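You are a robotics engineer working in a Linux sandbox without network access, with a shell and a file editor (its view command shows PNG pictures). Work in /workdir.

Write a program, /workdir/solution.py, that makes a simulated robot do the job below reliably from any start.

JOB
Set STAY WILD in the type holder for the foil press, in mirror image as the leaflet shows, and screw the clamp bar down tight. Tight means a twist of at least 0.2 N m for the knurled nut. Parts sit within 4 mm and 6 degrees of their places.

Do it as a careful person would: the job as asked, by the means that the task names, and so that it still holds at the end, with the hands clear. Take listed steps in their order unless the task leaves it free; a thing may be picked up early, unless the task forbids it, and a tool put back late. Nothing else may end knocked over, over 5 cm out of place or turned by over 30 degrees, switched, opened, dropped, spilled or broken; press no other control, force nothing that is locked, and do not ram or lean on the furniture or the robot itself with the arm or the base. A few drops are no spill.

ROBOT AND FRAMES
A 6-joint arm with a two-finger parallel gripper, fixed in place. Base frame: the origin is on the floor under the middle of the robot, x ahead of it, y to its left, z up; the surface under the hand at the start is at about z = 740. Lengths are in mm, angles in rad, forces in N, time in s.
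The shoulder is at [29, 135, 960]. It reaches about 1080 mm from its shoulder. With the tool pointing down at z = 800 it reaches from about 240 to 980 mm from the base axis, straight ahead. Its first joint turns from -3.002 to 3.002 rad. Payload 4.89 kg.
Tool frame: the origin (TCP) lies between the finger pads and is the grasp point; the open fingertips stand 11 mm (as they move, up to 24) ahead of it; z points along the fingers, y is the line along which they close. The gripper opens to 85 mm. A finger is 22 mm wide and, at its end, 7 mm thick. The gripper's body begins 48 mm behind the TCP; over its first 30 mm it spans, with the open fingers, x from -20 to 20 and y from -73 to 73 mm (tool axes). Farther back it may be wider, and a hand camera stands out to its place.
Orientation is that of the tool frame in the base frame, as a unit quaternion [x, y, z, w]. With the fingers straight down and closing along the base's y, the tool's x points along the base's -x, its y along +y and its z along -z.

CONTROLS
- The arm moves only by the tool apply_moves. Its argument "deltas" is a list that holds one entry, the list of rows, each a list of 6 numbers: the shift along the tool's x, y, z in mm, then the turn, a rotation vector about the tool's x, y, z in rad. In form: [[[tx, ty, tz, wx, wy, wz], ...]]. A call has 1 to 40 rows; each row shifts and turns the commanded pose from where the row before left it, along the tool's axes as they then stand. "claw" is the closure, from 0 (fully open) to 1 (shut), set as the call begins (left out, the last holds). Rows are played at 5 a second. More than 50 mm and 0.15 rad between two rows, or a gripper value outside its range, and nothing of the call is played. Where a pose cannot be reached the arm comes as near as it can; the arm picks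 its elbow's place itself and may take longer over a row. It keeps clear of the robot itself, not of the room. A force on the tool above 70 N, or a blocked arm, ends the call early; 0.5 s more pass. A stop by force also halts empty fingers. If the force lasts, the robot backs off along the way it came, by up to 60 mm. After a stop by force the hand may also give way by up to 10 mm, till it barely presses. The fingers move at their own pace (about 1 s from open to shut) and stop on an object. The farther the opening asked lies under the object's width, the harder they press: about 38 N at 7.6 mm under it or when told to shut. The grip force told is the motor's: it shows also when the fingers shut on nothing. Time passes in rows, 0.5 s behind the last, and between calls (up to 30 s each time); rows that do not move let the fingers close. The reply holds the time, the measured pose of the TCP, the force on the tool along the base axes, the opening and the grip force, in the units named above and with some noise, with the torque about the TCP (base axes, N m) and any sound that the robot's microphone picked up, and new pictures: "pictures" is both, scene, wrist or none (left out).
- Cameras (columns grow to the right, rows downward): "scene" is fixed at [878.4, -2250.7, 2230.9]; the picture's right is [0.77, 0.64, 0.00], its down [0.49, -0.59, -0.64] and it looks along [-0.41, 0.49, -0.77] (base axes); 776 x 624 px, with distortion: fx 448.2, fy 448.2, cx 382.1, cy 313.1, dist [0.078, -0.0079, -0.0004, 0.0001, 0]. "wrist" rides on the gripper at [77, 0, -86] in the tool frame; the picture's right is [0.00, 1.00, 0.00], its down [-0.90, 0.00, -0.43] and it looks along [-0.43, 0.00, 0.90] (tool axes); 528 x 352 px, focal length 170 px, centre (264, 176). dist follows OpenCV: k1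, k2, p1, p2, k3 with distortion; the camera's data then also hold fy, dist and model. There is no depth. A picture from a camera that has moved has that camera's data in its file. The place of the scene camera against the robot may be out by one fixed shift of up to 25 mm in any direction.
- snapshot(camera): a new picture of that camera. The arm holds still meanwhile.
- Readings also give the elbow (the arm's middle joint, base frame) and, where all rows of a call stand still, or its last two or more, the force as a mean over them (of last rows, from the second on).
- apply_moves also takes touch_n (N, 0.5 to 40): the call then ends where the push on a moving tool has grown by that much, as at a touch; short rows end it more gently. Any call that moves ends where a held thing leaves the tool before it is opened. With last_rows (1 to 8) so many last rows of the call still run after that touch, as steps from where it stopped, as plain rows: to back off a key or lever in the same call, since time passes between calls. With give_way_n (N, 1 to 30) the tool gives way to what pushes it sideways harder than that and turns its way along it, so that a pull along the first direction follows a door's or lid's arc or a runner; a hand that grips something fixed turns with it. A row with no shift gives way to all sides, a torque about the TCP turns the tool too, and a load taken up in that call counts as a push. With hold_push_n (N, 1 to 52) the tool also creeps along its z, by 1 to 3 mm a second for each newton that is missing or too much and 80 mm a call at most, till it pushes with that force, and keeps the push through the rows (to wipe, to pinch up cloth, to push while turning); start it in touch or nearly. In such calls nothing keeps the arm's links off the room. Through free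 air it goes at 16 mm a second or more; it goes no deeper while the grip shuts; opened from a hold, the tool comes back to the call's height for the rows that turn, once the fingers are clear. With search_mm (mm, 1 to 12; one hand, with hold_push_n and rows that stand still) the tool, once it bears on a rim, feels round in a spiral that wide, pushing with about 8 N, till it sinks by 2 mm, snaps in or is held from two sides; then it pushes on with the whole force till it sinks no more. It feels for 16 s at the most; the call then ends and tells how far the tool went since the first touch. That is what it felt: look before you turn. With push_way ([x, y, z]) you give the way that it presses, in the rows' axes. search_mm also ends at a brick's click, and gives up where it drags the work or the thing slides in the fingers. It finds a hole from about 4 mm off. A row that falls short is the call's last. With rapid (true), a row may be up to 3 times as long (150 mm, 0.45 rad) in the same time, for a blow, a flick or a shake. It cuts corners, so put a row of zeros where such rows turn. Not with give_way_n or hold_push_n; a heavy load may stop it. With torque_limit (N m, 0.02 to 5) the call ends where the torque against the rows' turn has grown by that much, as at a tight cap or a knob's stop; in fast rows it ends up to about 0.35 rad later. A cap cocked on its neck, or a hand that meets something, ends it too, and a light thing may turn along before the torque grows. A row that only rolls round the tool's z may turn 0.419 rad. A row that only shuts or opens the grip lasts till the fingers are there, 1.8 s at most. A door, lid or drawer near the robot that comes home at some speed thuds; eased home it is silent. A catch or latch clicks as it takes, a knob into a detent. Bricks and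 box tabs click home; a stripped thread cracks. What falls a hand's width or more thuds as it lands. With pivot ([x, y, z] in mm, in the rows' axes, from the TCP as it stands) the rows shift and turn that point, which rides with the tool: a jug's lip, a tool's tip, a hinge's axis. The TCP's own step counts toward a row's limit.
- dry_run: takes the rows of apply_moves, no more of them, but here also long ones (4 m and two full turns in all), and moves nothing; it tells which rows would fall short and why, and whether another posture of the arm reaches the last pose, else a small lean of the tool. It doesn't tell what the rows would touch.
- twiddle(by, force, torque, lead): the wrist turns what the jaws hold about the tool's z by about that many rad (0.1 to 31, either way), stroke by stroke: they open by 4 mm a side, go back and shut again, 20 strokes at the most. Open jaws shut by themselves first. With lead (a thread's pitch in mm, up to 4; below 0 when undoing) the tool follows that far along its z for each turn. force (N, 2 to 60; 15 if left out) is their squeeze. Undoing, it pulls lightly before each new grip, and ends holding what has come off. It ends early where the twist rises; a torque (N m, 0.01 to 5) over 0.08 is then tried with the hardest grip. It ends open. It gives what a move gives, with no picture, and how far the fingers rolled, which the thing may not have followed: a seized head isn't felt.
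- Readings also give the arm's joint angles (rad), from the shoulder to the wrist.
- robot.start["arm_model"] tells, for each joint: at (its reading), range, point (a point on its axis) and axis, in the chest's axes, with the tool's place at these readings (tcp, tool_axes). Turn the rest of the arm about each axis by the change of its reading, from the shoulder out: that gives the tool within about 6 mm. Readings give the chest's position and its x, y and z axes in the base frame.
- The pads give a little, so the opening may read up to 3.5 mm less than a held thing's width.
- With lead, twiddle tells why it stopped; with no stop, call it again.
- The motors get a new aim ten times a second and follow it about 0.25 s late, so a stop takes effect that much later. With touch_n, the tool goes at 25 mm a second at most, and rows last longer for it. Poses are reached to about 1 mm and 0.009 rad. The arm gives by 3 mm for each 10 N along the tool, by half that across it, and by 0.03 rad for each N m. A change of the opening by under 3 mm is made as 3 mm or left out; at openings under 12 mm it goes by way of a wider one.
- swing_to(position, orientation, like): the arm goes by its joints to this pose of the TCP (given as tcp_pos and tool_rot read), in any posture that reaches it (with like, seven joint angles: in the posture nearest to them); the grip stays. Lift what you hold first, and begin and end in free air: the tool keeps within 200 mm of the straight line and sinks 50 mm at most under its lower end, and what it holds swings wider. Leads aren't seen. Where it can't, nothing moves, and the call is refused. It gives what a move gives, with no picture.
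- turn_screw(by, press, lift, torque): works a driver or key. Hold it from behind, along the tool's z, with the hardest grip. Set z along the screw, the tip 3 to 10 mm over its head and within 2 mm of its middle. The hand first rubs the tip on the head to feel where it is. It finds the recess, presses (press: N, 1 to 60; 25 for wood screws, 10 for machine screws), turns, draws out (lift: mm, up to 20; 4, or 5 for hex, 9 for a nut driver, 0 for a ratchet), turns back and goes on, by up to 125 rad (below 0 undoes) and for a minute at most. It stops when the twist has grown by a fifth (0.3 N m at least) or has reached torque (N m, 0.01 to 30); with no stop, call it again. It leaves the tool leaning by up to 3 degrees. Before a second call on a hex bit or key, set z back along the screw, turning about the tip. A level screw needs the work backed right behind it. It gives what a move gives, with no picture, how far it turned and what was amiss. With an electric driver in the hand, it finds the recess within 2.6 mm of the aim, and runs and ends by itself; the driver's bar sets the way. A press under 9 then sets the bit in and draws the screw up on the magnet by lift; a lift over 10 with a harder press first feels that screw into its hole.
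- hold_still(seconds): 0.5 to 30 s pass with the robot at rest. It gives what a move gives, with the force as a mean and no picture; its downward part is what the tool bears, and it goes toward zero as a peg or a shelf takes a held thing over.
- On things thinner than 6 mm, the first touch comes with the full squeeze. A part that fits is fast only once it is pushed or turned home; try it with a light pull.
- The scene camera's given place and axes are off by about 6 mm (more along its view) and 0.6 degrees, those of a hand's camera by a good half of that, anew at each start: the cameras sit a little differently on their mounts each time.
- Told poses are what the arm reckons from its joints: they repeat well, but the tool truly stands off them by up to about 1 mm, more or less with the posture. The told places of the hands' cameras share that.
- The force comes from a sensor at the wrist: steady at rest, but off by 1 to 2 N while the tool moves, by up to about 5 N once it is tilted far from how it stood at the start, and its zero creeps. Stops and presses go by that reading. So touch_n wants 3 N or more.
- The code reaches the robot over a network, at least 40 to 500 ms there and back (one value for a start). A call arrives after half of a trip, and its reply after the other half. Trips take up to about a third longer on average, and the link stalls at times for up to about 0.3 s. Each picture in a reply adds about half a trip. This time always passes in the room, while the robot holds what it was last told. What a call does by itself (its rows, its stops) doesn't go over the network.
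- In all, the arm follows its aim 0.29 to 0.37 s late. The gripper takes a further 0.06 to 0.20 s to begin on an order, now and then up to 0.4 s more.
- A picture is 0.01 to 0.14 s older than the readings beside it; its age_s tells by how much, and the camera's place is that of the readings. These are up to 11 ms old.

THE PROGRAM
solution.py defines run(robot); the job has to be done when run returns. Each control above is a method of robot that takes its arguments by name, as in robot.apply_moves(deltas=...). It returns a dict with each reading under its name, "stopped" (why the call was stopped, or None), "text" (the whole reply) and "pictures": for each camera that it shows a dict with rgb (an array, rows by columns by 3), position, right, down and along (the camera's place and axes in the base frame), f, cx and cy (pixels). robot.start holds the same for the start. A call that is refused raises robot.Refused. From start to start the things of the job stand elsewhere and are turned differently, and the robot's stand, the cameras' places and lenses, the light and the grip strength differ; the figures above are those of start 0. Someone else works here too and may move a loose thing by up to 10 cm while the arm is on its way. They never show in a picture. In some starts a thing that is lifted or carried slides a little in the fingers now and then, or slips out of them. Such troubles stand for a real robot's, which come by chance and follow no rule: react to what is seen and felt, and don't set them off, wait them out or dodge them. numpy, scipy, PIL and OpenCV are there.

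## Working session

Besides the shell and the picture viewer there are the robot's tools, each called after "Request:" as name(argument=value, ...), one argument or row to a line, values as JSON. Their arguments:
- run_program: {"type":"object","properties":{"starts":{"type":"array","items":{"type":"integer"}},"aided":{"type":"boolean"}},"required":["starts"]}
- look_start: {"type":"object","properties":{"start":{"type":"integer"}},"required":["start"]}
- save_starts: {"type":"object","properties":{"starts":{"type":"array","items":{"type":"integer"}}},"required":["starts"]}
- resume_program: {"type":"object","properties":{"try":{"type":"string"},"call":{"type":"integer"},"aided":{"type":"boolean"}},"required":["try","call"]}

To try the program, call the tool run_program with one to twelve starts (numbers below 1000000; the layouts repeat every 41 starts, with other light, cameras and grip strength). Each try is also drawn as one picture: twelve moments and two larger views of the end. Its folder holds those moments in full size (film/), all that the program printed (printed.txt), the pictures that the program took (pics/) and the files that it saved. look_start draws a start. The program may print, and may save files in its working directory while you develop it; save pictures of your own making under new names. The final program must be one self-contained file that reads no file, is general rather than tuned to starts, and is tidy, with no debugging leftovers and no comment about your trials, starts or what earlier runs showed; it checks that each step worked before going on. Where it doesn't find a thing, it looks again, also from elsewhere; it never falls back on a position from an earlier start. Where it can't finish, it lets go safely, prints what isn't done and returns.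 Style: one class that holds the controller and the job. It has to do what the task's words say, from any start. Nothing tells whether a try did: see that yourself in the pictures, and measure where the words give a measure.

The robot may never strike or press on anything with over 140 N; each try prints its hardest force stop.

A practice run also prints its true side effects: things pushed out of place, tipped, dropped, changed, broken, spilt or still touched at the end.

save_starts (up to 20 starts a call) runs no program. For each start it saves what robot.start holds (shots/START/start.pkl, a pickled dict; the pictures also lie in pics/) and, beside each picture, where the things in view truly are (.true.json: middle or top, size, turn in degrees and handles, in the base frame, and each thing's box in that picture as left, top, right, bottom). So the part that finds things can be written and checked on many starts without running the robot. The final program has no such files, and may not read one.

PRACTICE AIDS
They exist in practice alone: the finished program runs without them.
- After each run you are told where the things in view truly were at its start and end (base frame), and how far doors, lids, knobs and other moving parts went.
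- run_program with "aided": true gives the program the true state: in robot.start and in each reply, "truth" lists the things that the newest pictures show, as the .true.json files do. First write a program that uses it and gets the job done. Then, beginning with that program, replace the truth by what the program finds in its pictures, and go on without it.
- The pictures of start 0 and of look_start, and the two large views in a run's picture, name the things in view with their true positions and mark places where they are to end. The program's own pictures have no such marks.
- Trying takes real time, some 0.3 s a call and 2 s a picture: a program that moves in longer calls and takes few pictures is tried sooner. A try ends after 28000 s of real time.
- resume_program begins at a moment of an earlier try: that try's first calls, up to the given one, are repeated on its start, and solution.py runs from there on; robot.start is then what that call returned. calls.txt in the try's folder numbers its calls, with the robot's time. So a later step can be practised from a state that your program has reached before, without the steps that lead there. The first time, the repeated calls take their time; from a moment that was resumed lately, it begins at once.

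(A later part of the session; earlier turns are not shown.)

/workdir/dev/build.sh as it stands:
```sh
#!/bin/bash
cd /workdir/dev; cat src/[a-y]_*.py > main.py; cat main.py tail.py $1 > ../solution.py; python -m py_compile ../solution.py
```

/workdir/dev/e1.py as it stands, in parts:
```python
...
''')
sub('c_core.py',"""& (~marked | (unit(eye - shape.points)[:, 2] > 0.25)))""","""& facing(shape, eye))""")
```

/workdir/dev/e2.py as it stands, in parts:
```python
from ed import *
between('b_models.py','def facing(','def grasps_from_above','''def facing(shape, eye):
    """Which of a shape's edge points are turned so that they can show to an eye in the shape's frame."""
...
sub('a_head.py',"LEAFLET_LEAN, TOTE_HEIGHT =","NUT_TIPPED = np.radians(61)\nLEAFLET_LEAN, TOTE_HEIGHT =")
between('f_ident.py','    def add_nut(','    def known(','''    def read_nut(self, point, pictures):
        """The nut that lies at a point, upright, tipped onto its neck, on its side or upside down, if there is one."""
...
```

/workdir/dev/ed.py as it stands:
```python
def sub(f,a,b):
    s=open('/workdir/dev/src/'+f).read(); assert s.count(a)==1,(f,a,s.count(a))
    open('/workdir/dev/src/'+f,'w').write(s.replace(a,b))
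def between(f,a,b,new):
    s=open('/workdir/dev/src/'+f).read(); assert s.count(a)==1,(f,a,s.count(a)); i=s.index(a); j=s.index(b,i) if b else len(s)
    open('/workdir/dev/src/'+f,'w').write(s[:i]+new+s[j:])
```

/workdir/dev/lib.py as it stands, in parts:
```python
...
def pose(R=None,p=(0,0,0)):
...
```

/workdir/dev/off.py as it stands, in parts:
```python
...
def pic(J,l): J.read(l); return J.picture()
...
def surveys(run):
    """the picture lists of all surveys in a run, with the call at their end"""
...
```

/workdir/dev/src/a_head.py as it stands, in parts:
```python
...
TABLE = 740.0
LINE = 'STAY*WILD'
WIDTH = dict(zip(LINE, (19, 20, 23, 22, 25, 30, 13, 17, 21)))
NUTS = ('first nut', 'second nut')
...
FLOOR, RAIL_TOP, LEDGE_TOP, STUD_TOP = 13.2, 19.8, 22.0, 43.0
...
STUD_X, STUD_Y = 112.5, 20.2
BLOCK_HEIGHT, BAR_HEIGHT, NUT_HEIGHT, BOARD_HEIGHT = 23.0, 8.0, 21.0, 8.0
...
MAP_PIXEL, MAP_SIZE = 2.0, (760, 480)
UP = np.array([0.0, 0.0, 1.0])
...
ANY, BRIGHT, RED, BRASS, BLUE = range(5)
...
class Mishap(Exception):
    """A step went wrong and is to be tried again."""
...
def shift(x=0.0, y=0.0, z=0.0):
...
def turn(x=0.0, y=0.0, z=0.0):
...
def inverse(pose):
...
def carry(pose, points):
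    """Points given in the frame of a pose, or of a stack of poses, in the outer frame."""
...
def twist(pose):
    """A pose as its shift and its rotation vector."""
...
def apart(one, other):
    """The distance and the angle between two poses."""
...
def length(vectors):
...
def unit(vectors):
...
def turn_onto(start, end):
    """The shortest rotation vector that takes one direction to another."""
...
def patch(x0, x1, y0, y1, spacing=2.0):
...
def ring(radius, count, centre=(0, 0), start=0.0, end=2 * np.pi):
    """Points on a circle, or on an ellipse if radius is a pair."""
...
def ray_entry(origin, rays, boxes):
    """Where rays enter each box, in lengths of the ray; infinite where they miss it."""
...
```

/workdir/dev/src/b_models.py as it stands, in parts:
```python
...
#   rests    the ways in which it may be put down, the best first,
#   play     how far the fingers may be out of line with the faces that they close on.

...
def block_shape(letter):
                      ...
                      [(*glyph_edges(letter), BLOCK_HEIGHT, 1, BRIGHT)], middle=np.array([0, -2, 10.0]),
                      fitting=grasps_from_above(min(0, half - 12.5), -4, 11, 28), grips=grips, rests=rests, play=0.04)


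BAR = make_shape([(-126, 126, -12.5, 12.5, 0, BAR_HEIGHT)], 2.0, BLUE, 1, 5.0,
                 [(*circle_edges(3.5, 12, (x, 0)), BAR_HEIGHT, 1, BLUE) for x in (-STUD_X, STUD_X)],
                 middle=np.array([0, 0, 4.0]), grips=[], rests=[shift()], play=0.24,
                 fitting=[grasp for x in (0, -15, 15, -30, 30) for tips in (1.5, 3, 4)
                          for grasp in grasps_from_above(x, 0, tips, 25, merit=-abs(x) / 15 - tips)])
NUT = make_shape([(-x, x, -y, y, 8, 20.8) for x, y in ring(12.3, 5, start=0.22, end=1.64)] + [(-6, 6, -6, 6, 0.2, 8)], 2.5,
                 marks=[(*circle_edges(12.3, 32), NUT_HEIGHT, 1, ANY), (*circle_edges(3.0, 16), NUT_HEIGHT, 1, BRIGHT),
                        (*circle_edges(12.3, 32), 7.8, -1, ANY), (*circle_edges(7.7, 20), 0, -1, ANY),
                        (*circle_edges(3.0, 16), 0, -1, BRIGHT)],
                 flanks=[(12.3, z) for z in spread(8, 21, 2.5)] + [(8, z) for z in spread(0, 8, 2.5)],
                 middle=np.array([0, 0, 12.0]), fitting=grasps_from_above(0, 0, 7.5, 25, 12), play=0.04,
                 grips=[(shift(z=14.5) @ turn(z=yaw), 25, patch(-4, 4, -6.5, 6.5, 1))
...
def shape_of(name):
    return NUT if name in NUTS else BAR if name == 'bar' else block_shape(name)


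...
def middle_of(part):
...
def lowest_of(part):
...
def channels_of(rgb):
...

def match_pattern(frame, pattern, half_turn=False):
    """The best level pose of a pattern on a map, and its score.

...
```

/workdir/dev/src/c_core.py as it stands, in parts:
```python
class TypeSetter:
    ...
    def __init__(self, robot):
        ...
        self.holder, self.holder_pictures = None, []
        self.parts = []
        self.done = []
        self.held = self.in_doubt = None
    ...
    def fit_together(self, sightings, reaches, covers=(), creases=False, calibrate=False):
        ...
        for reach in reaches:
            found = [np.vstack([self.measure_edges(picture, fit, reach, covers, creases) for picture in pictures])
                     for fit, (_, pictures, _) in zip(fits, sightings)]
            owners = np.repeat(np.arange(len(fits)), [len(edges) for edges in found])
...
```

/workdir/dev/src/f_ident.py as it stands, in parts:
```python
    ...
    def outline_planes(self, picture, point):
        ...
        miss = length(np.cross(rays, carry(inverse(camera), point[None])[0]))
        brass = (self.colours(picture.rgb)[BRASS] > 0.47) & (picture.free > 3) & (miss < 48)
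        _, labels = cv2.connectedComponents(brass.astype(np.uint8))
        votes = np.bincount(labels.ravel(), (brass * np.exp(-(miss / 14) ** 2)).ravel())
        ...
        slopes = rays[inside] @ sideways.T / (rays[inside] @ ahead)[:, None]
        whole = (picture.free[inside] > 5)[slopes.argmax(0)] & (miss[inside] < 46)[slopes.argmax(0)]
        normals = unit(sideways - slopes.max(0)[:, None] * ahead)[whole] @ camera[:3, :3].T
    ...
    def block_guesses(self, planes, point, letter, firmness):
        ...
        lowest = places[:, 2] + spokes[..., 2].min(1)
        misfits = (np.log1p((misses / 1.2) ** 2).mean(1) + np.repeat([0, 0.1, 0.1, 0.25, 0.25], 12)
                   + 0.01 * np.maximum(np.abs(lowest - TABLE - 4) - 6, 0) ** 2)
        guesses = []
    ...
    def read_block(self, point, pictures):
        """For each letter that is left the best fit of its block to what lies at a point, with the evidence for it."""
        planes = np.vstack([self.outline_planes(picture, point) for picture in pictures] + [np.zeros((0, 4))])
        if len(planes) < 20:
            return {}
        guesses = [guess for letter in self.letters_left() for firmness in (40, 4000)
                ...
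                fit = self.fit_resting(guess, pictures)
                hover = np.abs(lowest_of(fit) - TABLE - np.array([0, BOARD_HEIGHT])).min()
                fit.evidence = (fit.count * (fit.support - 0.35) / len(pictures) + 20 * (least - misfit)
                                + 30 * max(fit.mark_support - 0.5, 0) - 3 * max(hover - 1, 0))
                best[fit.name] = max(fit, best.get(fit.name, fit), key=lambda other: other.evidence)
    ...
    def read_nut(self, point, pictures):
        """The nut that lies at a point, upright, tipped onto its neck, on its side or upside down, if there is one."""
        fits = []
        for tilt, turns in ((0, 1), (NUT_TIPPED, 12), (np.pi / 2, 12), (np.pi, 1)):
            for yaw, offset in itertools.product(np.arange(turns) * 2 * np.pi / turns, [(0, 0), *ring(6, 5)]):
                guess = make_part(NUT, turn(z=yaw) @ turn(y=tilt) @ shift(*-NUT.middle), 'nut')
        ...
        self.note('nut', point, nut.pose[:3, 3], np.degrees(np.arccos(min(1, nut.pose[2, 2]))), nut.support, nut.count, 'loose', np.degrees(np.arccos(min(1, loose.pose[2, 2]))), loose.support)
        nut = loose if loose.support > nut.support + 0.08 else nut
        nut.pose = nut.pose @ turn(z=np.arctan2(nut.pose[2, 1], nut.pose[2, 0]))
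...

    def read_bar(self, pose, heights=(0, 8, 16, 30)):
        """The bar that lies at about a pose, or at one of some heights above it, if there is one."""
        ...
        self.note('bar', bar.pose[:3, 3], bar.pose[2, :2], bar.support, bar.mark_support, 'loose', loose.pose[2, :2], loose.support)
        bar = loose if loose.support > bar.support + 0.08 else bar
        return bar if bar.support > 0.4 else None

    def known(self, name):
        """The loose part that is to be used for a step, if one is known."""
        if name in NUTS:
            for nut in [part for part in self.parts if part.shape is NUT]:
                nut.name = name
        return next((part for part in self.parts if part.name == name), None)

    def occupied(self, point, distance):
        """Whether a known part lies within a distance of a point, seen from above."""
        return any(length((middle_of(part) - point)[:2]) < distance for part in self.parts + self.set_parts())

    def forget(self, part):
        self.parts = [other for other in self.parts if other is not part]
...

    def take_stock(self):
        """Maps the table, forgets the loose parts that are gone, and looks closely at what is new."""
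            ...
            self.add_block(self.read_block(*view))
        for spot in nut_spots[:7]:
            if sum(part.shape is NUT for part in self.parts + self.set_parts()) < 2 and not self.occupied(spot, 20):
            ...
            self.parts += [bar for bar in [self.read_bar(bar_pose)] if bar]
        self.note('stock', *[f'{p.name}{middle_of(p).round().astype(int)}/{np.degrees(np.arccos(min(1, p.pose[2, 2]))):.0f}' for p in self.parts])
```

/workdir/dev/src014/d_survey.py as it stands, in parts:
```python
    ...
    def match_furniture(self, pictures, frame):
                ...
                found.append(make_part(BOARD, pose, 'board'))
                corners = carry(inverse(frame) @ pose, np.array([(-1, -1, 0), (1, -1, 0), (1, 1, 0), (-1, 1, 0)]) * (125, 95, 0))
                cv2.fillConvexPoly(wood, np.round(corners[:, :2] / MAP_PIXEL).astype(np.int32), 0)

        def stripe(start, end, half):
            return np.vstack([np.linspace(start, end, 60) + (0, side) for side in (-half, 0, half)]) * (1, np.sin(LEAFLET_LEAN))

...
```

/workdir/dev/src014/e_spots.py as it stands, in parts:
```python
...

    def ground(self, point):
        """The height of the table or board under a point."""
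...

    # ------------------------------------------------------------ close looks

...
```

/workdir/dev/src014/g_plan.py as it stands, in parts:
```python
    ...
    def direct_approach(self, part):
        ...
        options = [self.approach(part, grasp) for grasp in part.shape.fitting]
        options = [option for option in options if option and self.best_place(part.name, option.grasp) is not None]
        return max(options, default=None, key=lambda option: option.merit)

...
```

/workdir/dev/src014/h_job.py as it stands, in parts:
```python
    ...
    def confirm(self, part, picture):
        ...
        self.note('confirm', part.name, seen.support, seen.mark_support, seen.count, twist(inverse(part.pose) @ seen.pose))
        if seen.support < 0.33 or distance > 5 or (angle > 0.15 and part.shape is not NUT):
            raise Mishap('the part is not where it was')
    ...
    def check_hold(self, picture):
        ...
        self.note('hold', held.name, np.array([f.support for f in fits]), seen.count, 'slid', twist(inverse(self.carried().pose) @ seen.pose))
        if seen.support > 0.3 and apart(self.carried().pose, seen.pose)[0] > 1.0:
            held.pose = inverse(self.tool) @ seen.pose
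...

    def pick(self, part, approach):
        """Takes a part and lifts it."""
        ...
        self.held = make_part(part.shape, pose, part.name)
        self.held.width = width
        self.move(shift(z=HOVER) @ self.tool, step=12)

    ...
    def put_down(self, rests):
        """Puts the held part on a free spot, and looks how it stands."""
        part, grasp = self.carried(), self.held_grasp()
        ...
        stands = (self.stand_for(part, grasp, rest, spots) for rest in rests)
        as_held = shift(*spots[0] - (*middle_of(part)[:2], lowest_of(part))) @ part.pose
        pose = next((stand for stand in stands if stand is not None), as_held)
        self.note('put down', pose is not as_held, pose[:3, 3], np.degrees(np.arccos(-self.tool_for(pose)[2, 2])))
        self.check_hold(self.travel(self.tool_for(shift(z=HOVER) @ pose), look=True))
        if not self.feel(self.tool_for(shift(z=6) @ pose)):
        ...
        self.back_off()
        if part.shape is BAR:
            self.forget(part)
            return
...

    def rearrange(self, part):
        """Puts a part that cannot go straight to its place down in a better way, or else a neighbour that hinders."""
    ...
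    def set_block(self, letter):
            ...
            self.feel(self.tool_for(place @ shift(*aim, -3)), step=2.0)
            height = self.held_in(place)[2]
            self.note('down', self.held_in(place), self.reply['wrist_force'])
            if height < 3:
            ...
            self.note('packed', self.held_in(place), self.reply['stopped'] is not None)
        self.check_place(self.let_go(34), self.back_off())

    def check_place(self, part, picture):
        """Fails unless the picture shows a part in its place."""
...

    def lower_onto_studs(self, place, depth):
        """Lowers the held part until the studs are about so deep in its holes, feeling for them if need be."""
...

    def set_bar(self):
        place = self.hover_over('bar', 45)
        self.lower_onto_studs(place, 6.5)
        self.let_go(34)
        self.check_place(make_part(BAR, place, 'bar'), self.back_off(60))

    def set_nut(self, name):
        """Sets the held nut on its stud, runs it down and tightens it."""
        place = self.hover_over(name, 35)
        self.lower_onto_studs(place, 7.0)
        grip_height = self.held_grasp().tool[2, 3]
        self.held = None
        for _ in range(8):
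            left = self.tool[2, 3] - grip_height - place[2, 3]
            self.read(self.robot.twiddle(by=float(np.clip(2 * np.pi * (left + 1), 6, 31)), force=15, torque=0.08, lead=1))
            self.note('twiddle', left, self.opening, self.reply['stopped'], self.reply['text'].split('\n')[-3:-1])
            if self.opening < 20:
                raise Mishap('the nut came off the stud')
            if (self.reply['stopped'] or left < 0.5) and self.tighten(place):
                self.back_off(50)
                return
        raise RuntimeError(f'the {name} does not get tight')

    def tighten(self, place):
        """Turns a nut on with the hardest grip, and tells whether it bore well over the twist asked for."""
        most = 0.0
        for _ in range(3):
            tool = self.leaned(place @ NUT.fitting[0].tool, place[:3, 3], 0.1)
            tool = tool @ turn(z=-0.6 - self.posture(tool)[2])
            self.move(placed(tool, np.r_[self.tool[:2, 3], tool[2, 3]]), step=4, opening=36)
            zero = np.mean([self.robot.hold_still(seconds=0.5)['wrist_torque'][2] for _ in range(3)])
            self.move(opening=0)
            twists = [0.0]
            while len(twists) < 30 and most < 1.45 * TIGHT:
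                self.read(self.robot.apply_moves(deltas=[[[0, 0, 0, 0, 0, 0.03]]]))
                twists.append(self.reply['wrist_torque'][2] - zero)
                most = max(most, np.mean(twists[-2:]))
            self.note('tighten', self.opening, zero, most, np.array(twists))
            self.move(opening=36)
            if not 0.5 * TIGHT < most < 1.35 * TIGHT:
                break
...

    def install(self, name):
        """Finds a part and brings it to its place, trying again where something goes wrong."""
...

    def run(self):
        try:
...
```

```bash
cd /workdir/dev; cat > e3.py <<'E'
from ed import *
sub('b_models.py',"#   play     how far the fingers may be out of line with the faces that they close on.","#   play     how far the fingers may be out of line with the faces that they close on,\n#   plain    the share of its edges that a picture must bear out for it to count as seen.")
sub('b_models.py',"rests=rests, play=0.04)","rests=rests,\n                      play=0.04, plain=0.3)")
sub('b_models.py',"rests=[shift()], play=0.24,","rests=[], play=0.24, plain=0.35,")
sub('b_models.py',"25, 12), play=0.04,","25, 12), play=0.04, plain=0.24,")
sub('c_core.py',"        self.parts = []\n","        self.first_survey = None\n        self.parts = []\n")
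between('e_spots.py','    def ground(','    # ------------------------------------------------------------ close looks','''    def depth_along(self, eye, rays, parts):
        """How far rays run from the eye before they meet one of some parts, in lengths of the ray."""
        depths = [ray_entry(carry(inverse(part.pose), eye[None])[0], rays @ part.pose[:3, :3], part.shape.boxes).min(1)
                  for part in parts]
        return np.min(depths + [np.full(len(rays), np.inf)], 0)

    def ground(self, point):
        """The height of the table, board, holder or set part under a point."""
        above = np.r_[point[:2], TABLE + 100]
        bases = [part for part in self.furniture if part.name in ('table', 'board')] + [self.holder]
        return above[2] - self.depth_along(above, -UP[None], bases + self.set_parts())[0]

    def spots(self, frame, score, floor):
        """The places on the open table where a map peaks."""
        points = [carry(frame, np.r_[peak * MAP_PIXEL, 0][None])[0] for peak in peaks(score, floor, 13)]
        return [np.r_[point[:2], self.ground(point)] for point in points if self.on_open_table(point)]

    def block_spots(self, frame, colours):
        """Places with brass that is not part of the line as set so far."""
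        brass = ramp(colours[BRASS], 0.5, 0.75)
        for part in self.set_parts():
            if part.name in WIDTH:
                paint_out(brass, inverse(frame) @ part.pose, WIDTH[part.name] / 2 + 2, 24)
        return self.spots(frame, cv2.GaussianBlur(brass, (0, 0), 3.5), 0.3)

    def nut_spots(self, pictures, frame, colours):
        """Grey places that lie on wood, have a dark hole or have newly gained edges, the likeliest for a nut first."""
        radii = length(np.moveaxis(np.indices((23, 23)) - 11, 0, -1)) * MAP_PIXEL

        def mean(layer, inner, outer):
            kernel = ((radii >= inner) & (radii < outer)).astype(np.float32)
            return cv2.filter2D(layer, -1, kernel / kernel.sum())

        grey = 1 - ramp(np.abs(colours[[RED, BRASS, BLUE]]).max(0), 0.12, 0.3)
        wood = ramp(colours[BRASS], 0.12, 0.24)
        hole = ramp(mean(colours[BRIGHT], 6, 10) - mean(colours[BRIGHT], 0, 3), 0, 0.25)
        edges, first_edges = (ramp(self.top_view(views, frame, 18, prepare=edge_strength)[..., 0], 0.005, 0.04)
                              for views in (pictures, self.first_survey))
        signs = (mean(wood, 15, 21) + 0.5 * hole + 0.5 * mean(edges, 0, 14)
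                 + 2 * np.maximum(mean(edges - first_edges, 0, 14), 0))
        return self.spots(frame, mean(grey, 0, 10) * signs, 0.3)

    def bar_spot(self, frame, colours):
        """The level pose on the table that fits a long blue strip best."""
        blue = ramp(colours[BLUE], 0.35, 0.7)
        flanks = np.vstack([patch(-126, 126, 17, 27), patch(-126, 126, -27, -17)])
        ends = np.vstack([patch(130, 145, -12, 12), patch(-145, -130, -12, 12)])
        return match_pattern(frame, [(blue, patch(-124, 124, -10, 10), 1), (blue, flanks, -1), (blue, ends, -0.5)], True)[0]

    def survey(self):
        """Maps the table from a fan of views. Returns where blocks and nuts seem to lie, and the bar's pose."""
        bearing = self.bearing(self.holder.pose[:3, 3])
        side = np.copysign(1, self.bearing(self.tool[:3, 3]) - bearing)
        pictures = [self.overlook(bearing + side * offset, 540, 420) for offset in np.linspace(0.9, -0.9, 6)]
        pictures += [self.overlook(bearing + side * offset, 660, 280) for offset in np.linspace(-0.72, 0.72, 7)]
        self.first_survey = self.first_survey or pictures

        frame = self.map_frame(bearing)
        top = self.top_view(pictures, frame, 22)
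        beside = np.vstack([patch(-130, 130, 45, 70), patch(-130, 130, -70, -45)])
        beside = carry(inverse(frame) @ self.holder.pose, np.insert(beside, 2, 0, axis=1))
        self.white = np.median(channels_of(sample(top, beside[:, :2] / MAP_PIXEL)), 0)
        self.furniture[1:] = max(self.match_furniture(pictures, frame), self.furniture[1:], key=len)
        colours = self.colours(top)
        return self.block_spots(frame, colours), self.nut_spots(pictures, frame, colours), self.bar_spot(frame, colours)

''')
between('d_survey.py',"                corners = carry(inverse(frame) @ pose","\n        def stripe","                paint_out(wood, inverse(frame) @ pose, 125, 95)\n")
sub('b_models.py',"def match_pattern(",'''def paint_out(layer, pose, half_x, half_y):
    """Clears a rectangle on a map; its pose is given in the map's frame."""
    corners = carry(pose, np.array([(-1, -1, 0), (1, -1, 0), (1, 1, 0), (-1, 1, 0)]) * (half_x, half_y, 0))
    cv2.fillConvexPoly(layer, np.round(corners[:, :2] / MAP_PIXEL).astype(np.int32), 0)


def match_pattern(''')
# outlines: leave out what belongs to the set line
sub('f_ident.py',"""        brass = (self.colours(picture.rgb)[BRASS] > 0.47) & (picture.free > 3) & (miss < 48)
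""","""        near = miss < 48
        in_line = np.zeros(self.lens.size, bool)
        in_line[near] = self.depth_along(camera[:3, 3], rays[near] @ camera[:3, :3].T, self.set_parts()) < np.inf
        free = np.minimum(picture.free, cv2.distanceTransform(np.uint8(~in_line), cv2.DIST_L2, 3))
        brass = (self.colours(picture.rgb)[BRASS] > 0.47) & (free > 3) & near
""")
sub('f_ident.py',"whole = (picture.free[inside] > 5)[slopes.argmax(0)] & (miss[inside] < 46)[slopes.argmax(0)]","whole = ((free > 5) & (miss < 46))[inside][slopes.argmax(0)]")
sub('f_ident.py',"""        misfits = (np.log1p((misses / 1.2) ** 2).mean(1) + np.repeat([0, 0.1, 0.1, 0.25, 0.25], 12)
                   + 0.01 * np.maximum(np.abs(lowest - TABLE - 4) - 6, 0) ** 2)""","""        afloat = lowest - np.clip(lowest, TABLE - 2, max(self.ground(point), TABLE + BOARD_HEIGHT) + 2)
        misfits = np.log1p((misses / 1.2) ** 2).mean(1) + np.repeat([0, 0.1, 0.1, 0.25, 0.25], 12) + 0.01 * afloat ** 2""")
sub('f_ident.py',"""                hover = np.abs(lowest_of(fit) - TABLE - np.array([0, BOARD_HEIGHT])).min()
""","""                afloat = np.abs(lowest_of(fit) - np.array([TABLE, TABLE + BOARD_HEIGHT, self.ground(point)])).min()
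""")
sub('f_ident.py',"3 * max(hover - 1, 0))","3 * max(afloat - 1, 0))")
between('f_ident.py',"        nut = loose if loose.support > nut","    def read_bar","""        if loose.support > nut.support + 0.05 and loose.pose[:3, 2] @ nut.pose[:3, 2] < np.cos(0.27):
            nut = loose
        nut.pose = nut.pose @ turn(z=np.arctan2(nut.pose[2, 1], nut.pose[2, 0]))
        return nut if nut.support > 0.3 and not self.occupied(middle_of(nut), 18) else None

""")
sub('f_ident.py',"""        bar = loose if loose.support > bar.support + 0.08 else bar
""","""        if loose.support > bar.support + 0.05 and abs(loose.pose[2, 1]) > 0.2:
            bar = loose
""")
between('f_ident.py',"    def known(","    def forget","""    def known(self, name):
        \"\"\"The loose parts that are known and would do for a step.\"\"\"
        return [part for part in self.parts if part.name and part.shape is shape_of(name)]

    def occupied(self, point, distance):
        \"\"\"Whether a known loose part or a nut on its stud lies within a distance of a point, seen from above.\"\"\"
        parts = self.parts + [part for part in self.set_parts() if part.shape is NUT]
        return any(length((middle_of(part) - point)[:2]) < distance for part in parts)

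""")
between('f_ident.py',"        for spot in nut_spots[:7]:","        self.note('stock'","""        self.find_nuts(nut_spots[:16 if 'bar' in self.done else 4], pictures)
        if 'bar' not in self.done and not self.known('bar'):
            self.parts += filter(None, [self.read_bar(bar_pose)])
""")
sub('f_ident.py',"    def take_stock(self):","""    def find_nuts(self, spots, pictures):
        \"\"\"Looks at one spot after the other until the missing nuts are plainly seen, and keeps the likeliest.\"\"\"
        missing = sum(name not in self.done for name in NUTS) - len(self.known(NUTS[0]))
        found = []
        for spot in spots:
            if sum(nut.support > 0.45 for nut in found) < missing and not self.occupied(spot, 20):
                nut = self.read_nut(spot, self.look_closely(spot + 12 * UP, pictures))
                if nut:
                    found.append(nut)
                    self.parts.append(nut)
        for nut in sorted(found, key=lambda nut: -nut.support)[missing:]:
            self.forget(nut)

    def take_stock(self):""")
sub('c_core.py',"""for picture in pictures])
""","""for picture in pictures]
                               + [np.zeros((0, 16))])
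""")
# job
sub('h_job.py',"if seen.support < 0.33 or","if seen.support < part.shape.plain or")
between('h_job.py',"        if seen.support > 0.3 and apart","    def pick","""        plain = seen.support > held.shape.plain - 0.05
        if plain and (held.shape is BAR or apart(self.carried().pose, seen.pose)[0] > 1.0):
            held.pose = inverse(self.tool) @ seen.pose
        return plain

""")
sub('h_job.py',"        self.held.width = width\n","        self.held.width, self.held.origin = width, part.pose\n")
sub('h_job.py','''"""Puts the held part on a free spot, and looks how it stands."""''','''"""Puts the held part on a free spot, or else back where it was, and looks how it stands."""''')
between('h_job.py',"        as_held = shift","        self.check_hold(self.travel","""        pose = next((stand for stand in stands if stand is not None), self.held.origin)
        self.note('put down', pose is not self.held.origin, pose[:3, 3], np.degrees(np.arccos(-self.tool_for(pose)[2, 2])))
""")
between('h_job.py',"        if part.shape is BAR:\n            self.forget(part)","    def rearrange","""        pictures = [] if part.shape is BAR else self.look_closely(middle_of(part), [])
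        self.forget(part)
        if part.shape is NUT:
            self.parts += filter(None, [self.read_nut(middle_of(part), pictures)])
        elif part.shape is not BAR:
            self.add_block(self.read_block(middle_of(part), pictures))

""")
sub('h_job.py',"""            height = self.held_in(place)[2]
""","""            if 3 <= self.held_in(place)[2] < RAIL_TOP - FLOOR - 1:
                self.feel(self.tool_for(place @ shift(*aim, -3)), step=2.0, force=10.0)
            height = self.held_in(place)[2]
""")
between('h_job.py',"    def lower_onto_studs","    def tighten","""    def set_bar(self):
        \"\"\"Slips one hole of the held bar over its stud, swings the other over the second stud, and lets the bar go.\"\"\"
        place = self.hover_over('bar', 45)
        holes = np.array([(-STUD_X, 0, 0), (STUD_X, 0, 0)])
        tops = holes + (STUD_TOP - LEDGE_TOP) * UP

        def tool_at(*offsets):
            one, other = tops + offsets
            return self.tool_for(place @ shift(*(one + other) / 2) @ turn(*turn_onto(holes[1], other - one)))

        def lower(start, end):
            \"\"\"Feels down between two pairs of the holes' offsets from the studs' tops; returns the offsets reached.\"\"\"
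            self.move(tool_at(*start), step=4)
            self.feel(tool_at(*end), step=1.0, look=True)
            self.check_hold(self.picture())
            reached = carry(inverse(place) @ self.carried().pose, holes) - tops
            self.note('holes', reached.ravel(), self.reply['stopped'] is not None)
            return reached

        for x, y in [(0, 0), *ring(1.7, 4, start=np.pi / 2, end=2.5 * np.pi), *ring(3, 8)]:
            first, _ = lower([(x, y, 4), (x, y, 15)], [(x, y, -6), (x, y, 5)])
            if first[2] < -3:
                x, y, _ = first
                for side in (0, 1.7, -1.7, 3.2, -3.2):
                    if lower([(x, y, -6), (x, side, 4)], [(x, y, -7), (x, side, -7)])[:, 2].max() < -3.5:
                        self.let_go(34)
                        self.back_off(60)
                        return self.check_bar(place)
                break
        raise Mishap('the bar does not go onto the studs')

    def check_bar(self, place):
        \"\"\"Fails unless both ends of the bar are seen in their places.\"\"\"
        bar = self.read_bar(place, (0,))
        self.note('bar seat', bar and twist(inverse(place) @ bar.pose))
        if not bar or not self.in_place(bar, 'bar'):
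            raise Mishap('the bar does not sit in its place')

    def lower_onto_stud(self, place):
        \"\"\"Lowers the held nut until it sits on the stud's thread, feeling for the stud if need be.\"\"\"
        top = STUD_TOP + TABLE - place[2, 3]
        for offset in [(0, 0), *ring(2, 4)]:
            self.move(self.tool_for(place @ shift(*offset, top + 4)), step=6)
            self.feel(self.tool_for(place @ shift(*offset, top - 8)), step=1.0, force=5.0)
            self.note('stud', self.held_in(place) - top * UP, self.reply['stopped'] is not None)
            if self.held_in(place)[2] > top - 4:
                self.read(self.robot.apply_moves(deltas=[[[0.0] * 6] * 5], hold_push_n=8, search_mm=3))
                self.note('search', self.held_in(place) - top * UP, self.reply['stopped'])
            if self.held_in(place)[2] <= top - 4:
                return
            self.check_hold(self.move(shift(z=15) @ self.tool, step=4, look=True))
        raise Mishap('the nut does not go onto the stud')

    def set_nut(self, name):
        \"\"\"Sets the held nut on its stud, runs it down and tightens it.\"\"\"
        place = self.hover_over(name, 35)
        self.lower_onto_stud(place)
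        grip_height = self.held_grasp().tool[2, 3]
        self.held = None
        for _ in range(8):
            left = self.tool[2, 3] - grip_height - place[2, 3]
            turns = np.clip(left + 1, 1, 4.9)
            self.read(self.robot.twiddle(by=float(2 * np.pi * turns), force=15, torque=0.08, lead=1))
            self.note('twiddle', left, self.opening, self.reply['stopped'], self.reply['text'].split('\\n')[-3:-1])
            if self.opening < 20:
                raise Mishap('the nut came off the stud')
            if (self.reply['stopped'] or left < 0.5) and self.tighten(place):
                self.back_off(50)
                return
        raise RuntimeError(f'the {name} does not get tight')

""")
between('h_job.py',"    def check_place","    def set_bar","""    def in_place(self, part, name):
        \"\"\"Whether a block or the bar sits in its place.\"\"\"
        most_angle = 0.035 if name == 'bar' else 0.1
        misses = [apart(place, part.pose) for place in self.places_for(name)]
        return any(distance < 3.8 and angle < most_angle for distance, angle in misses)

    def check_block(self, part, picture):
        \"\"\"Fails unless the picture shows a block in its place.\"\"\"
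        seen = self.fit(part, [picture], sliding_give(UP, 0.5), (5, 3, 2, 1.5), covers=self.obstacles())
        self.note('placed', part.name, seen.support, seen.mark_support, seen.count, twist(inverse(self.places_for(part.name)[0]) @ seen.pose))
        if max(seen.support, seen.mark_support) < 0.35 or not self.in_place(seen, part.name):
            raise Mishap('the block does not sit in its place')

""")
sub('h_job.py',"self.check_place(self.let_go(34)","self.check_block(self.let_go(34)")
between('h_job.py',"    def install(","    def run(","""    def advance(self, name):
        \"\"\"Does the next thing that a step needs, and tells whether the step is then done.\"\"\"
        parts = self.known(name)
        if not parts:
            self.take_stock()
            return False
        if name not in NUTS and self.in_place(parts[0], name):
            self.forget(parts[0])
            return True
        for part in parts:
            approach = self.direct_approach(part)
            if approach:
                self.pick(part, approach)
                if name in NUTS:
                    self.set_nut(name)
                elif name == 'bar':
                    self.set_bar()
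                else:
                    self.set_block(name)
                return True
        self.rearrange(parts[0])
        return False

    def install(self, name):
        \"\"\"Finds a part and brings it to its place, trying again where something goes wrong.\"\"\"
        upset = False
        for _ in range(24):
            try:
                if upset:
                    self.recover()
                    upset = False
                if self.advance(name):
                    self.done.append(name)
                    return
            except Mishap as mishap:
                print(f'{name}: {mishap}')
                self.note('MISHAP', name, mishap, self.tool[:3, 3])
                upset = True
        raise RuntimeError(f'{name} could not be put in its place')

""")
sub('g_plan.py',"""        options = [option for option in options if option and self.best_place(part.name, option.grasp) is not None]
""","""        step = NUTS[NUTS[0] in self.done] if part.shape is NUT else part.name
        options = [option for option in options if option and self.best_place(step, option.grasp) is not None]
""")
sub('b_models.py',"return NUT if name in NUTS else","return NUT if name in ('nut', *NUTS) else")
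E
python e3.py; ./build.sh d2.py; cat > t29.py <<'E'
from off import *
for s,kk,c in ((4,262,(605,513,750)),(15,210,(517,553,752)),(20,0,None),(3,0,None),(18,0,None),(10,0,None)):
    L,S=surveys(f'014_start{s}'); P0=S[0][2]
    for k,J,P in ([S[0]]+[x for x in S if x[0]>kk][:3] if c else S[:1]+S[1:][-2:]):
        it=iter(P); J.overlook=lambda *a:next(it); J.first_survey=P0; J.note=lambda *a:None
        sp=J.spots; J.spots=lambda fr,sc,fl:(setattr(J,'last',sc),setattr(J,'fr',fr),sp(fr,sc,fl))[2]
        b,n,bar=J.survey()
        T=[np.array(t['centre']) for i in range(k-14,k+1) for t in L[i].get('truth') or [] if 'nut' in t['name']]
        B=[np.array(t['centre']) for i in range(k-14,k+1) for t in L[i].get('truth') or [] if 'block' in t['name']]
        val=lambda x:float(sample(J.last,carry(inverse(J.fr),x[None])[:,:2]/2)[0])
        print(s,k,len(J.done),'blocks',[int(min(length((x-t)[:2]) for t in B)) for x in b],'nuts',len(n),[('%.1f'%val(x))+('*%d'%min(length((x-t)[:2]) for t in T) if min(length((x-t)[:2]) for t in T)<15 else '') for x in n[:10]])
E
python t29.py
```

```text
4 20 0 blocks [8, 9, 9, 7, 5, 6, 4, 9, 1] nuts 211 ['1.8*1', '1.7*2', '1.2', '1.1', '1.1', '1.0', '1.0', '1.0', '1.0', '1.0']
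4 301 11 blocks [] nuts 190 ['3.0*3', '1.9', '1.8', '1.1', '1.1', '1.1', '1.0', '1.0', '1.0', '1.0']
4 328 11 blocks [] nuts 193 ['3.0*5', '2.0', '1.8', '1.0', '1.0', '1.0', '1.0', '1.0', '1.0', '1.0']
4 360 11 blocks [] nuts 196 ['2.8*2', '2.0', '1.9', '1.4', '1.0', '1.0', '1.0', '1.0', '1.0', '1.0']
15 20 0 blocks [11, 6, 5, 7, 5, 4, 6, 5, 2] nuts 196 ['1.8*4', '1.4*7', '1.2', '1.2', '1.1', '1.1', '1.1', '1.1', '1.0', '1.0']
15 253 11 blocks [] nuts 204 ['2.1*14', '2.1', '1.6', '1.1', '1.1', '1.0', '1.0', '1.0', '1.0', '1.0']
15 284 11 blocks [] nuts 201 ['2.1*14', '2.0', '1.7', '1.1', '1.1', '1.0', '1.0', '1.0', '1.0', '1.0']
15 313 11 blocks [] nuts 214 ['2.2', '2.1', '1.8', '1.1', '1.1', '1.1', '1.1', '1.1', '1.0', '1.0']
20 20 0 blocks [6, 14, 13, 9, 6, 2, 7, 11, 1] nuts 195 ['1.8*2', '1.7*2', '1.0', '0.9', '0.9', '0.9', '0.9', '0.9', '0.9', '0.9']
3 21 0 blocks [9, 11, 20, 10, 7, 7, 4, 4, 2] nuts 197 ['1.7*0', '1.7*3', '1.0', '1.0', '1.0', '0.9', '0.9', '0.9', '0.9', '0.9']
3 160 4 blocks [7, 11, 7, 18, 2] nuts 215 ['1.9*2', '1.8*3', '1.8', '1.4', '1.1', '1.1', '1.0', '1.0', '1.0', '1.0']
3 246 9 blocks [] nuts 196 ['1.9*2', '1.9*3', '1.3', '1.2', '1.2', '1.1', '1.1', '1.0', '1.0', '1.0']
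18 21 0 blocks [13, 10, 8, 10, 9, 1, 4, 11, 18] nuts 231 ['1.8*3', '1.5*4', '1.1', '1.0', '1.0', '1.0', '1.0', '1.0', '0.9', '0.9']
18 302 8 blocks [9] nuts 220 ['2.0*4', '1.7*5', '1.5', '1.3', '1.2', '1.1', '1.1', '1.1', '1.1', '1.0']
18 334 9 blocks [] nuts 226 ['1.9*4', '1.7*4', '1.3', '1.2', '1.1', '1.1', '1.1', '1.1', '1.1', '1.1']
10 21 0 blocks [7, 3, 2, 9, 10, 4, 16, 10, 4] nuts 206 ['1.6*4', '1.6*3', '1.2', '1.0', '1.0', '1.0', '1.0', '0.9', '0.9', '0.9']
```

```bash
cd /workdir/dev; cat > e4.py <<'E'
from ed import *
between('e_spots.py',"        signs = (mean(wood","    def bar_spot","""        signs = mean(wood, 15, 21) + 0.5 * hole + 0.5 * mean(edges, 0, 14)
        fresh = np.maximum(mean(edges - first_edges, 0, 14), 0)
        return self.spots(frame, mean(grey, 0, 10) * signs + 2.5 * ramp(mean(grey, 0, 14), 0.3, 0.7) * fresh, 0.8)

""")
sub('f_ident.py',"""            for yaw, offset in itertools.product(np.arange(turns) * 2 * np.pi / turns, [(0, 0), *ring(6, 5)]):""","""            for yaw, offset in itertools.product(np.arange(turns) * 2 * np.pi / turns, offsets):""")
sub('f_ident.py',"""        fits = []
        for tilt""","""        fits, offsets = [], [(0, 0), *ring(6, 5), *ring(12, 9)]
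        for tilt""")
E
python e4.py; sed -i 's/,(20,0,None),(3,0,None),(18,0,None),(10,0,None)/,(3,0,None)/' t29.py; python t29.py
```

```text
4 20 0 blocks [8, 9, 9, 7, 5, 6, 4, 9, 1] nuts 53 ['1.8*1', '1.7*2', '1.2', '1.1', '1.1', '1.0', '1.0', '1.0', '1.0', '1.0']
4 301 11 blocks [] nuts 51 ['3.5*3', '2.3', '2.1', '1.1', '1.1', '1.1', '1.1', '1.0', '1.0', '1.0']
4 328 11 blocks [] nuts 57 ['3.5*5', '2.3', '2.1', '1.1', '1.0', '1.0', '1.0', '1.0', '1.0', '1.0']
4 360 11 blocks [] nuts 50 ['3.2*4', '2.3', '2.2', '1.5', '1.1', '1.0', '1.0', '1.0', '1.0', '1.0']
15 20 0 blocks [11, 6, 5, 7, 5, 4, 6, 5, 2] nuts 34 ['1.8*4', '1.4*7', '1.2', '1.2', '1.1', '1.1', '1.1', '1.1', '1.0', '1.0']
15 253 11 blocks [] nuts 53 ['2.5*14', '2.4', '2.0', '1.1', '1.1', '1.1', '1.0', '1.0', '1.0', '1.0']
15 284 11 blocks [] nuts 59 ['2.4*14', '2.4', '2.1', '1.1', '1.1', '1.1', '1.0', '1.0', '1.0', '1.0']
15 313 11 blocks [] nuts 58 ['2.5', '2.5', '2.1', '1.1', '1.1', '1.1', '1.1', '1.1', '1.1', '1.0']
3 21 0 blocks [9, 11, 20, 10, 7, 7, 4, 4, 2] nuts 35 ['1.7*0', '1.7*3', '1.0', '1.0', '1.0', '0.9', '0.9', '0.9', '0.9', '0.9']
3 160 4 blocks [7, 11, 7, 18, 2] nuts 54 ['2.2', '2.0*2', '1.8*3', '1.6', '1.3', '1.1', '1.0', '1.0', '1.0', '1.0']
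3 246 9 blocks [] nuts 46 ['1.9*2', '1.9*3', '1.4', '1.4', '1.4', '1.4', '1.3', '1.2', '1.0', '1.0']
```

```bash
cd /workdir/dev; cat > d3.py <<'E'
# stress test: drops parts on the way, does not screw the nuts down
class Cap(BaseException): pass
def dev(J):
    seed = int(abs(J.robot.start['truth'][0]['centre'][0]) + 7 * abs(J.tool[0, 3])) if 'truth' in J.robot.start else int(abs(J.tool[0, 3] * 13 + J.tool[1, 3] * 7))
    rng = np.random.default_rng(seed + SALT)
    plan = {str(n): 1 for n in rng.choice(list(LINE), NBLOCK, replace=False)}
    plan.update({'bar': int(rng.random() < PBAR), NUTS[0]: NNUT, NUTS[1]: NNUT})
    hover, read = J.hover_over, J.read
    def capped(reply):
        read(reply)
        if reply['t'] > CAP: raise Cap()
    def hover_over(name, height):
        if plan.get(name, 0) > 0:
            plan[name] -= 1
            target = J.tool_for(J.best_place(name, J.held_grasp()) @ shift(z=height))
            stops = J.route(target, J.opening)
            poses = [t for a, b in zip([J.tool] + stops, stops) for t in J.line(a, b, 20)]
            cut = max(1, int(len(poses) * rng.uniform(*SHARE)))
            J.move(*poses[:cut:2], poses[cut - 1])
            tilt = 0 if name == 'bar' else rng.uniform(0.4, 0.9) if name in NUTS or rng.random() < 0.5 else 0
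            pose = shift(z=12 * (tilt > 0)) @ J.tool @ turn(y=-tilt)
            if tilt and J.reachable(pose) and J.clearance(J.swept([pose], 45), J.obstacles()) > 3: J.move(pose)
            J.note('INJECT', name, tilt, J.held_in(J.holder.pose))
            J.held = None
            J.move(shift(*unit(poses[min(cut, len(poses) - 1)][:3, 3] - poses[cut - 1][:3, 3]) * (20, 20, 0)) @ J.tool, opening=J.opening + 16)
            raise Mishap('dropped for the test')
        return hover(name, height)
    def set_nut(name):
        place = J.hover_over(name, 35); J.lower_onto_stud(place); J.let_go(36); J.back_off(50)
    J.hover_over, J.read, J.set_nut = hover_over, capped, set_nut
    try: J.run()
    except Cap: J.note('CAPPED'); print('capped')
SALT, NBLOCK, PBAR, NNUT, SHARE, CAP = 0, 2, 0.5, 1, (0.2, 1.0), 2300
E
cat > t30.py <<'E'
from off import *
L,S=surveys('014_start15'); P0=S[0][2]; c=np.array((517,553,752.))
for k,J,P in [x for x in S if x[0]>210][:4]:
    it=iter(P); J.overlook=lambda *a:next(it); J.first_survey=P0; J.note=lambda *a:None
    b,n,bar=J.survey(); print([x.round() for x in n[:4]])
    J.note=lambda *a:print(*a)
    J.read_nut(n[0],[pic(J,L[i]) for i in (377,378,379)])
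E
python t30.py; ./build.sh d3.py
```

```text
[array([507., 543., 740.]), array([440., 598., 762.]), array([598., 764., 762.]), array([-97., 471., 740.])]
nut [507.01 542.8  740.  ] [522.43 545.74 746.74] 61.00001145236888 0.37983768903152604 205 loose 61.527222053790695 0.4275304583741782
[array([507., 543., 740.]), array([440., 598., 762.]), array([597., 765., 762.]), array([514., 743., 740.])]
nut [507.01 542.8  740.  ] [522.43 545.74 746.74] 61.00001145236888 0.37983768903152604 205 loose 61.527222053790695 0.4275304583741782
[array([440., 598., 762.]), array([506., 541., 740.]), array([597., 765., 762.]), array([483., 711., 740.])]
nut [440.26 597.61 761.68] [450.17 604.97 771.17] 60.99999581155012 0.3313880571597968 172 loose 62.63547569600522 0.3445639317355464
[array([507., 543., 740.]), array([440., 598., 762.]), array([598., 766., 762.]), array([557.,  31., 740.])]
nut [507.01 542.8  740.  ] [522.43 545.74 746.74] 61.00001145236888 0.37983768903152604 205 loose 61.527222053790695 0.4275304583741782
```

```bash
cd /workdir/dev; python - <<'E'
from ed import *
sub('f_ident.py',"< missing and not self.occupied(spot, 20):","< missing and not self.occupied(spot, 24):")
E
./build.sh d3.py; cp main.py main015.py
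```

```text
(no output)
```

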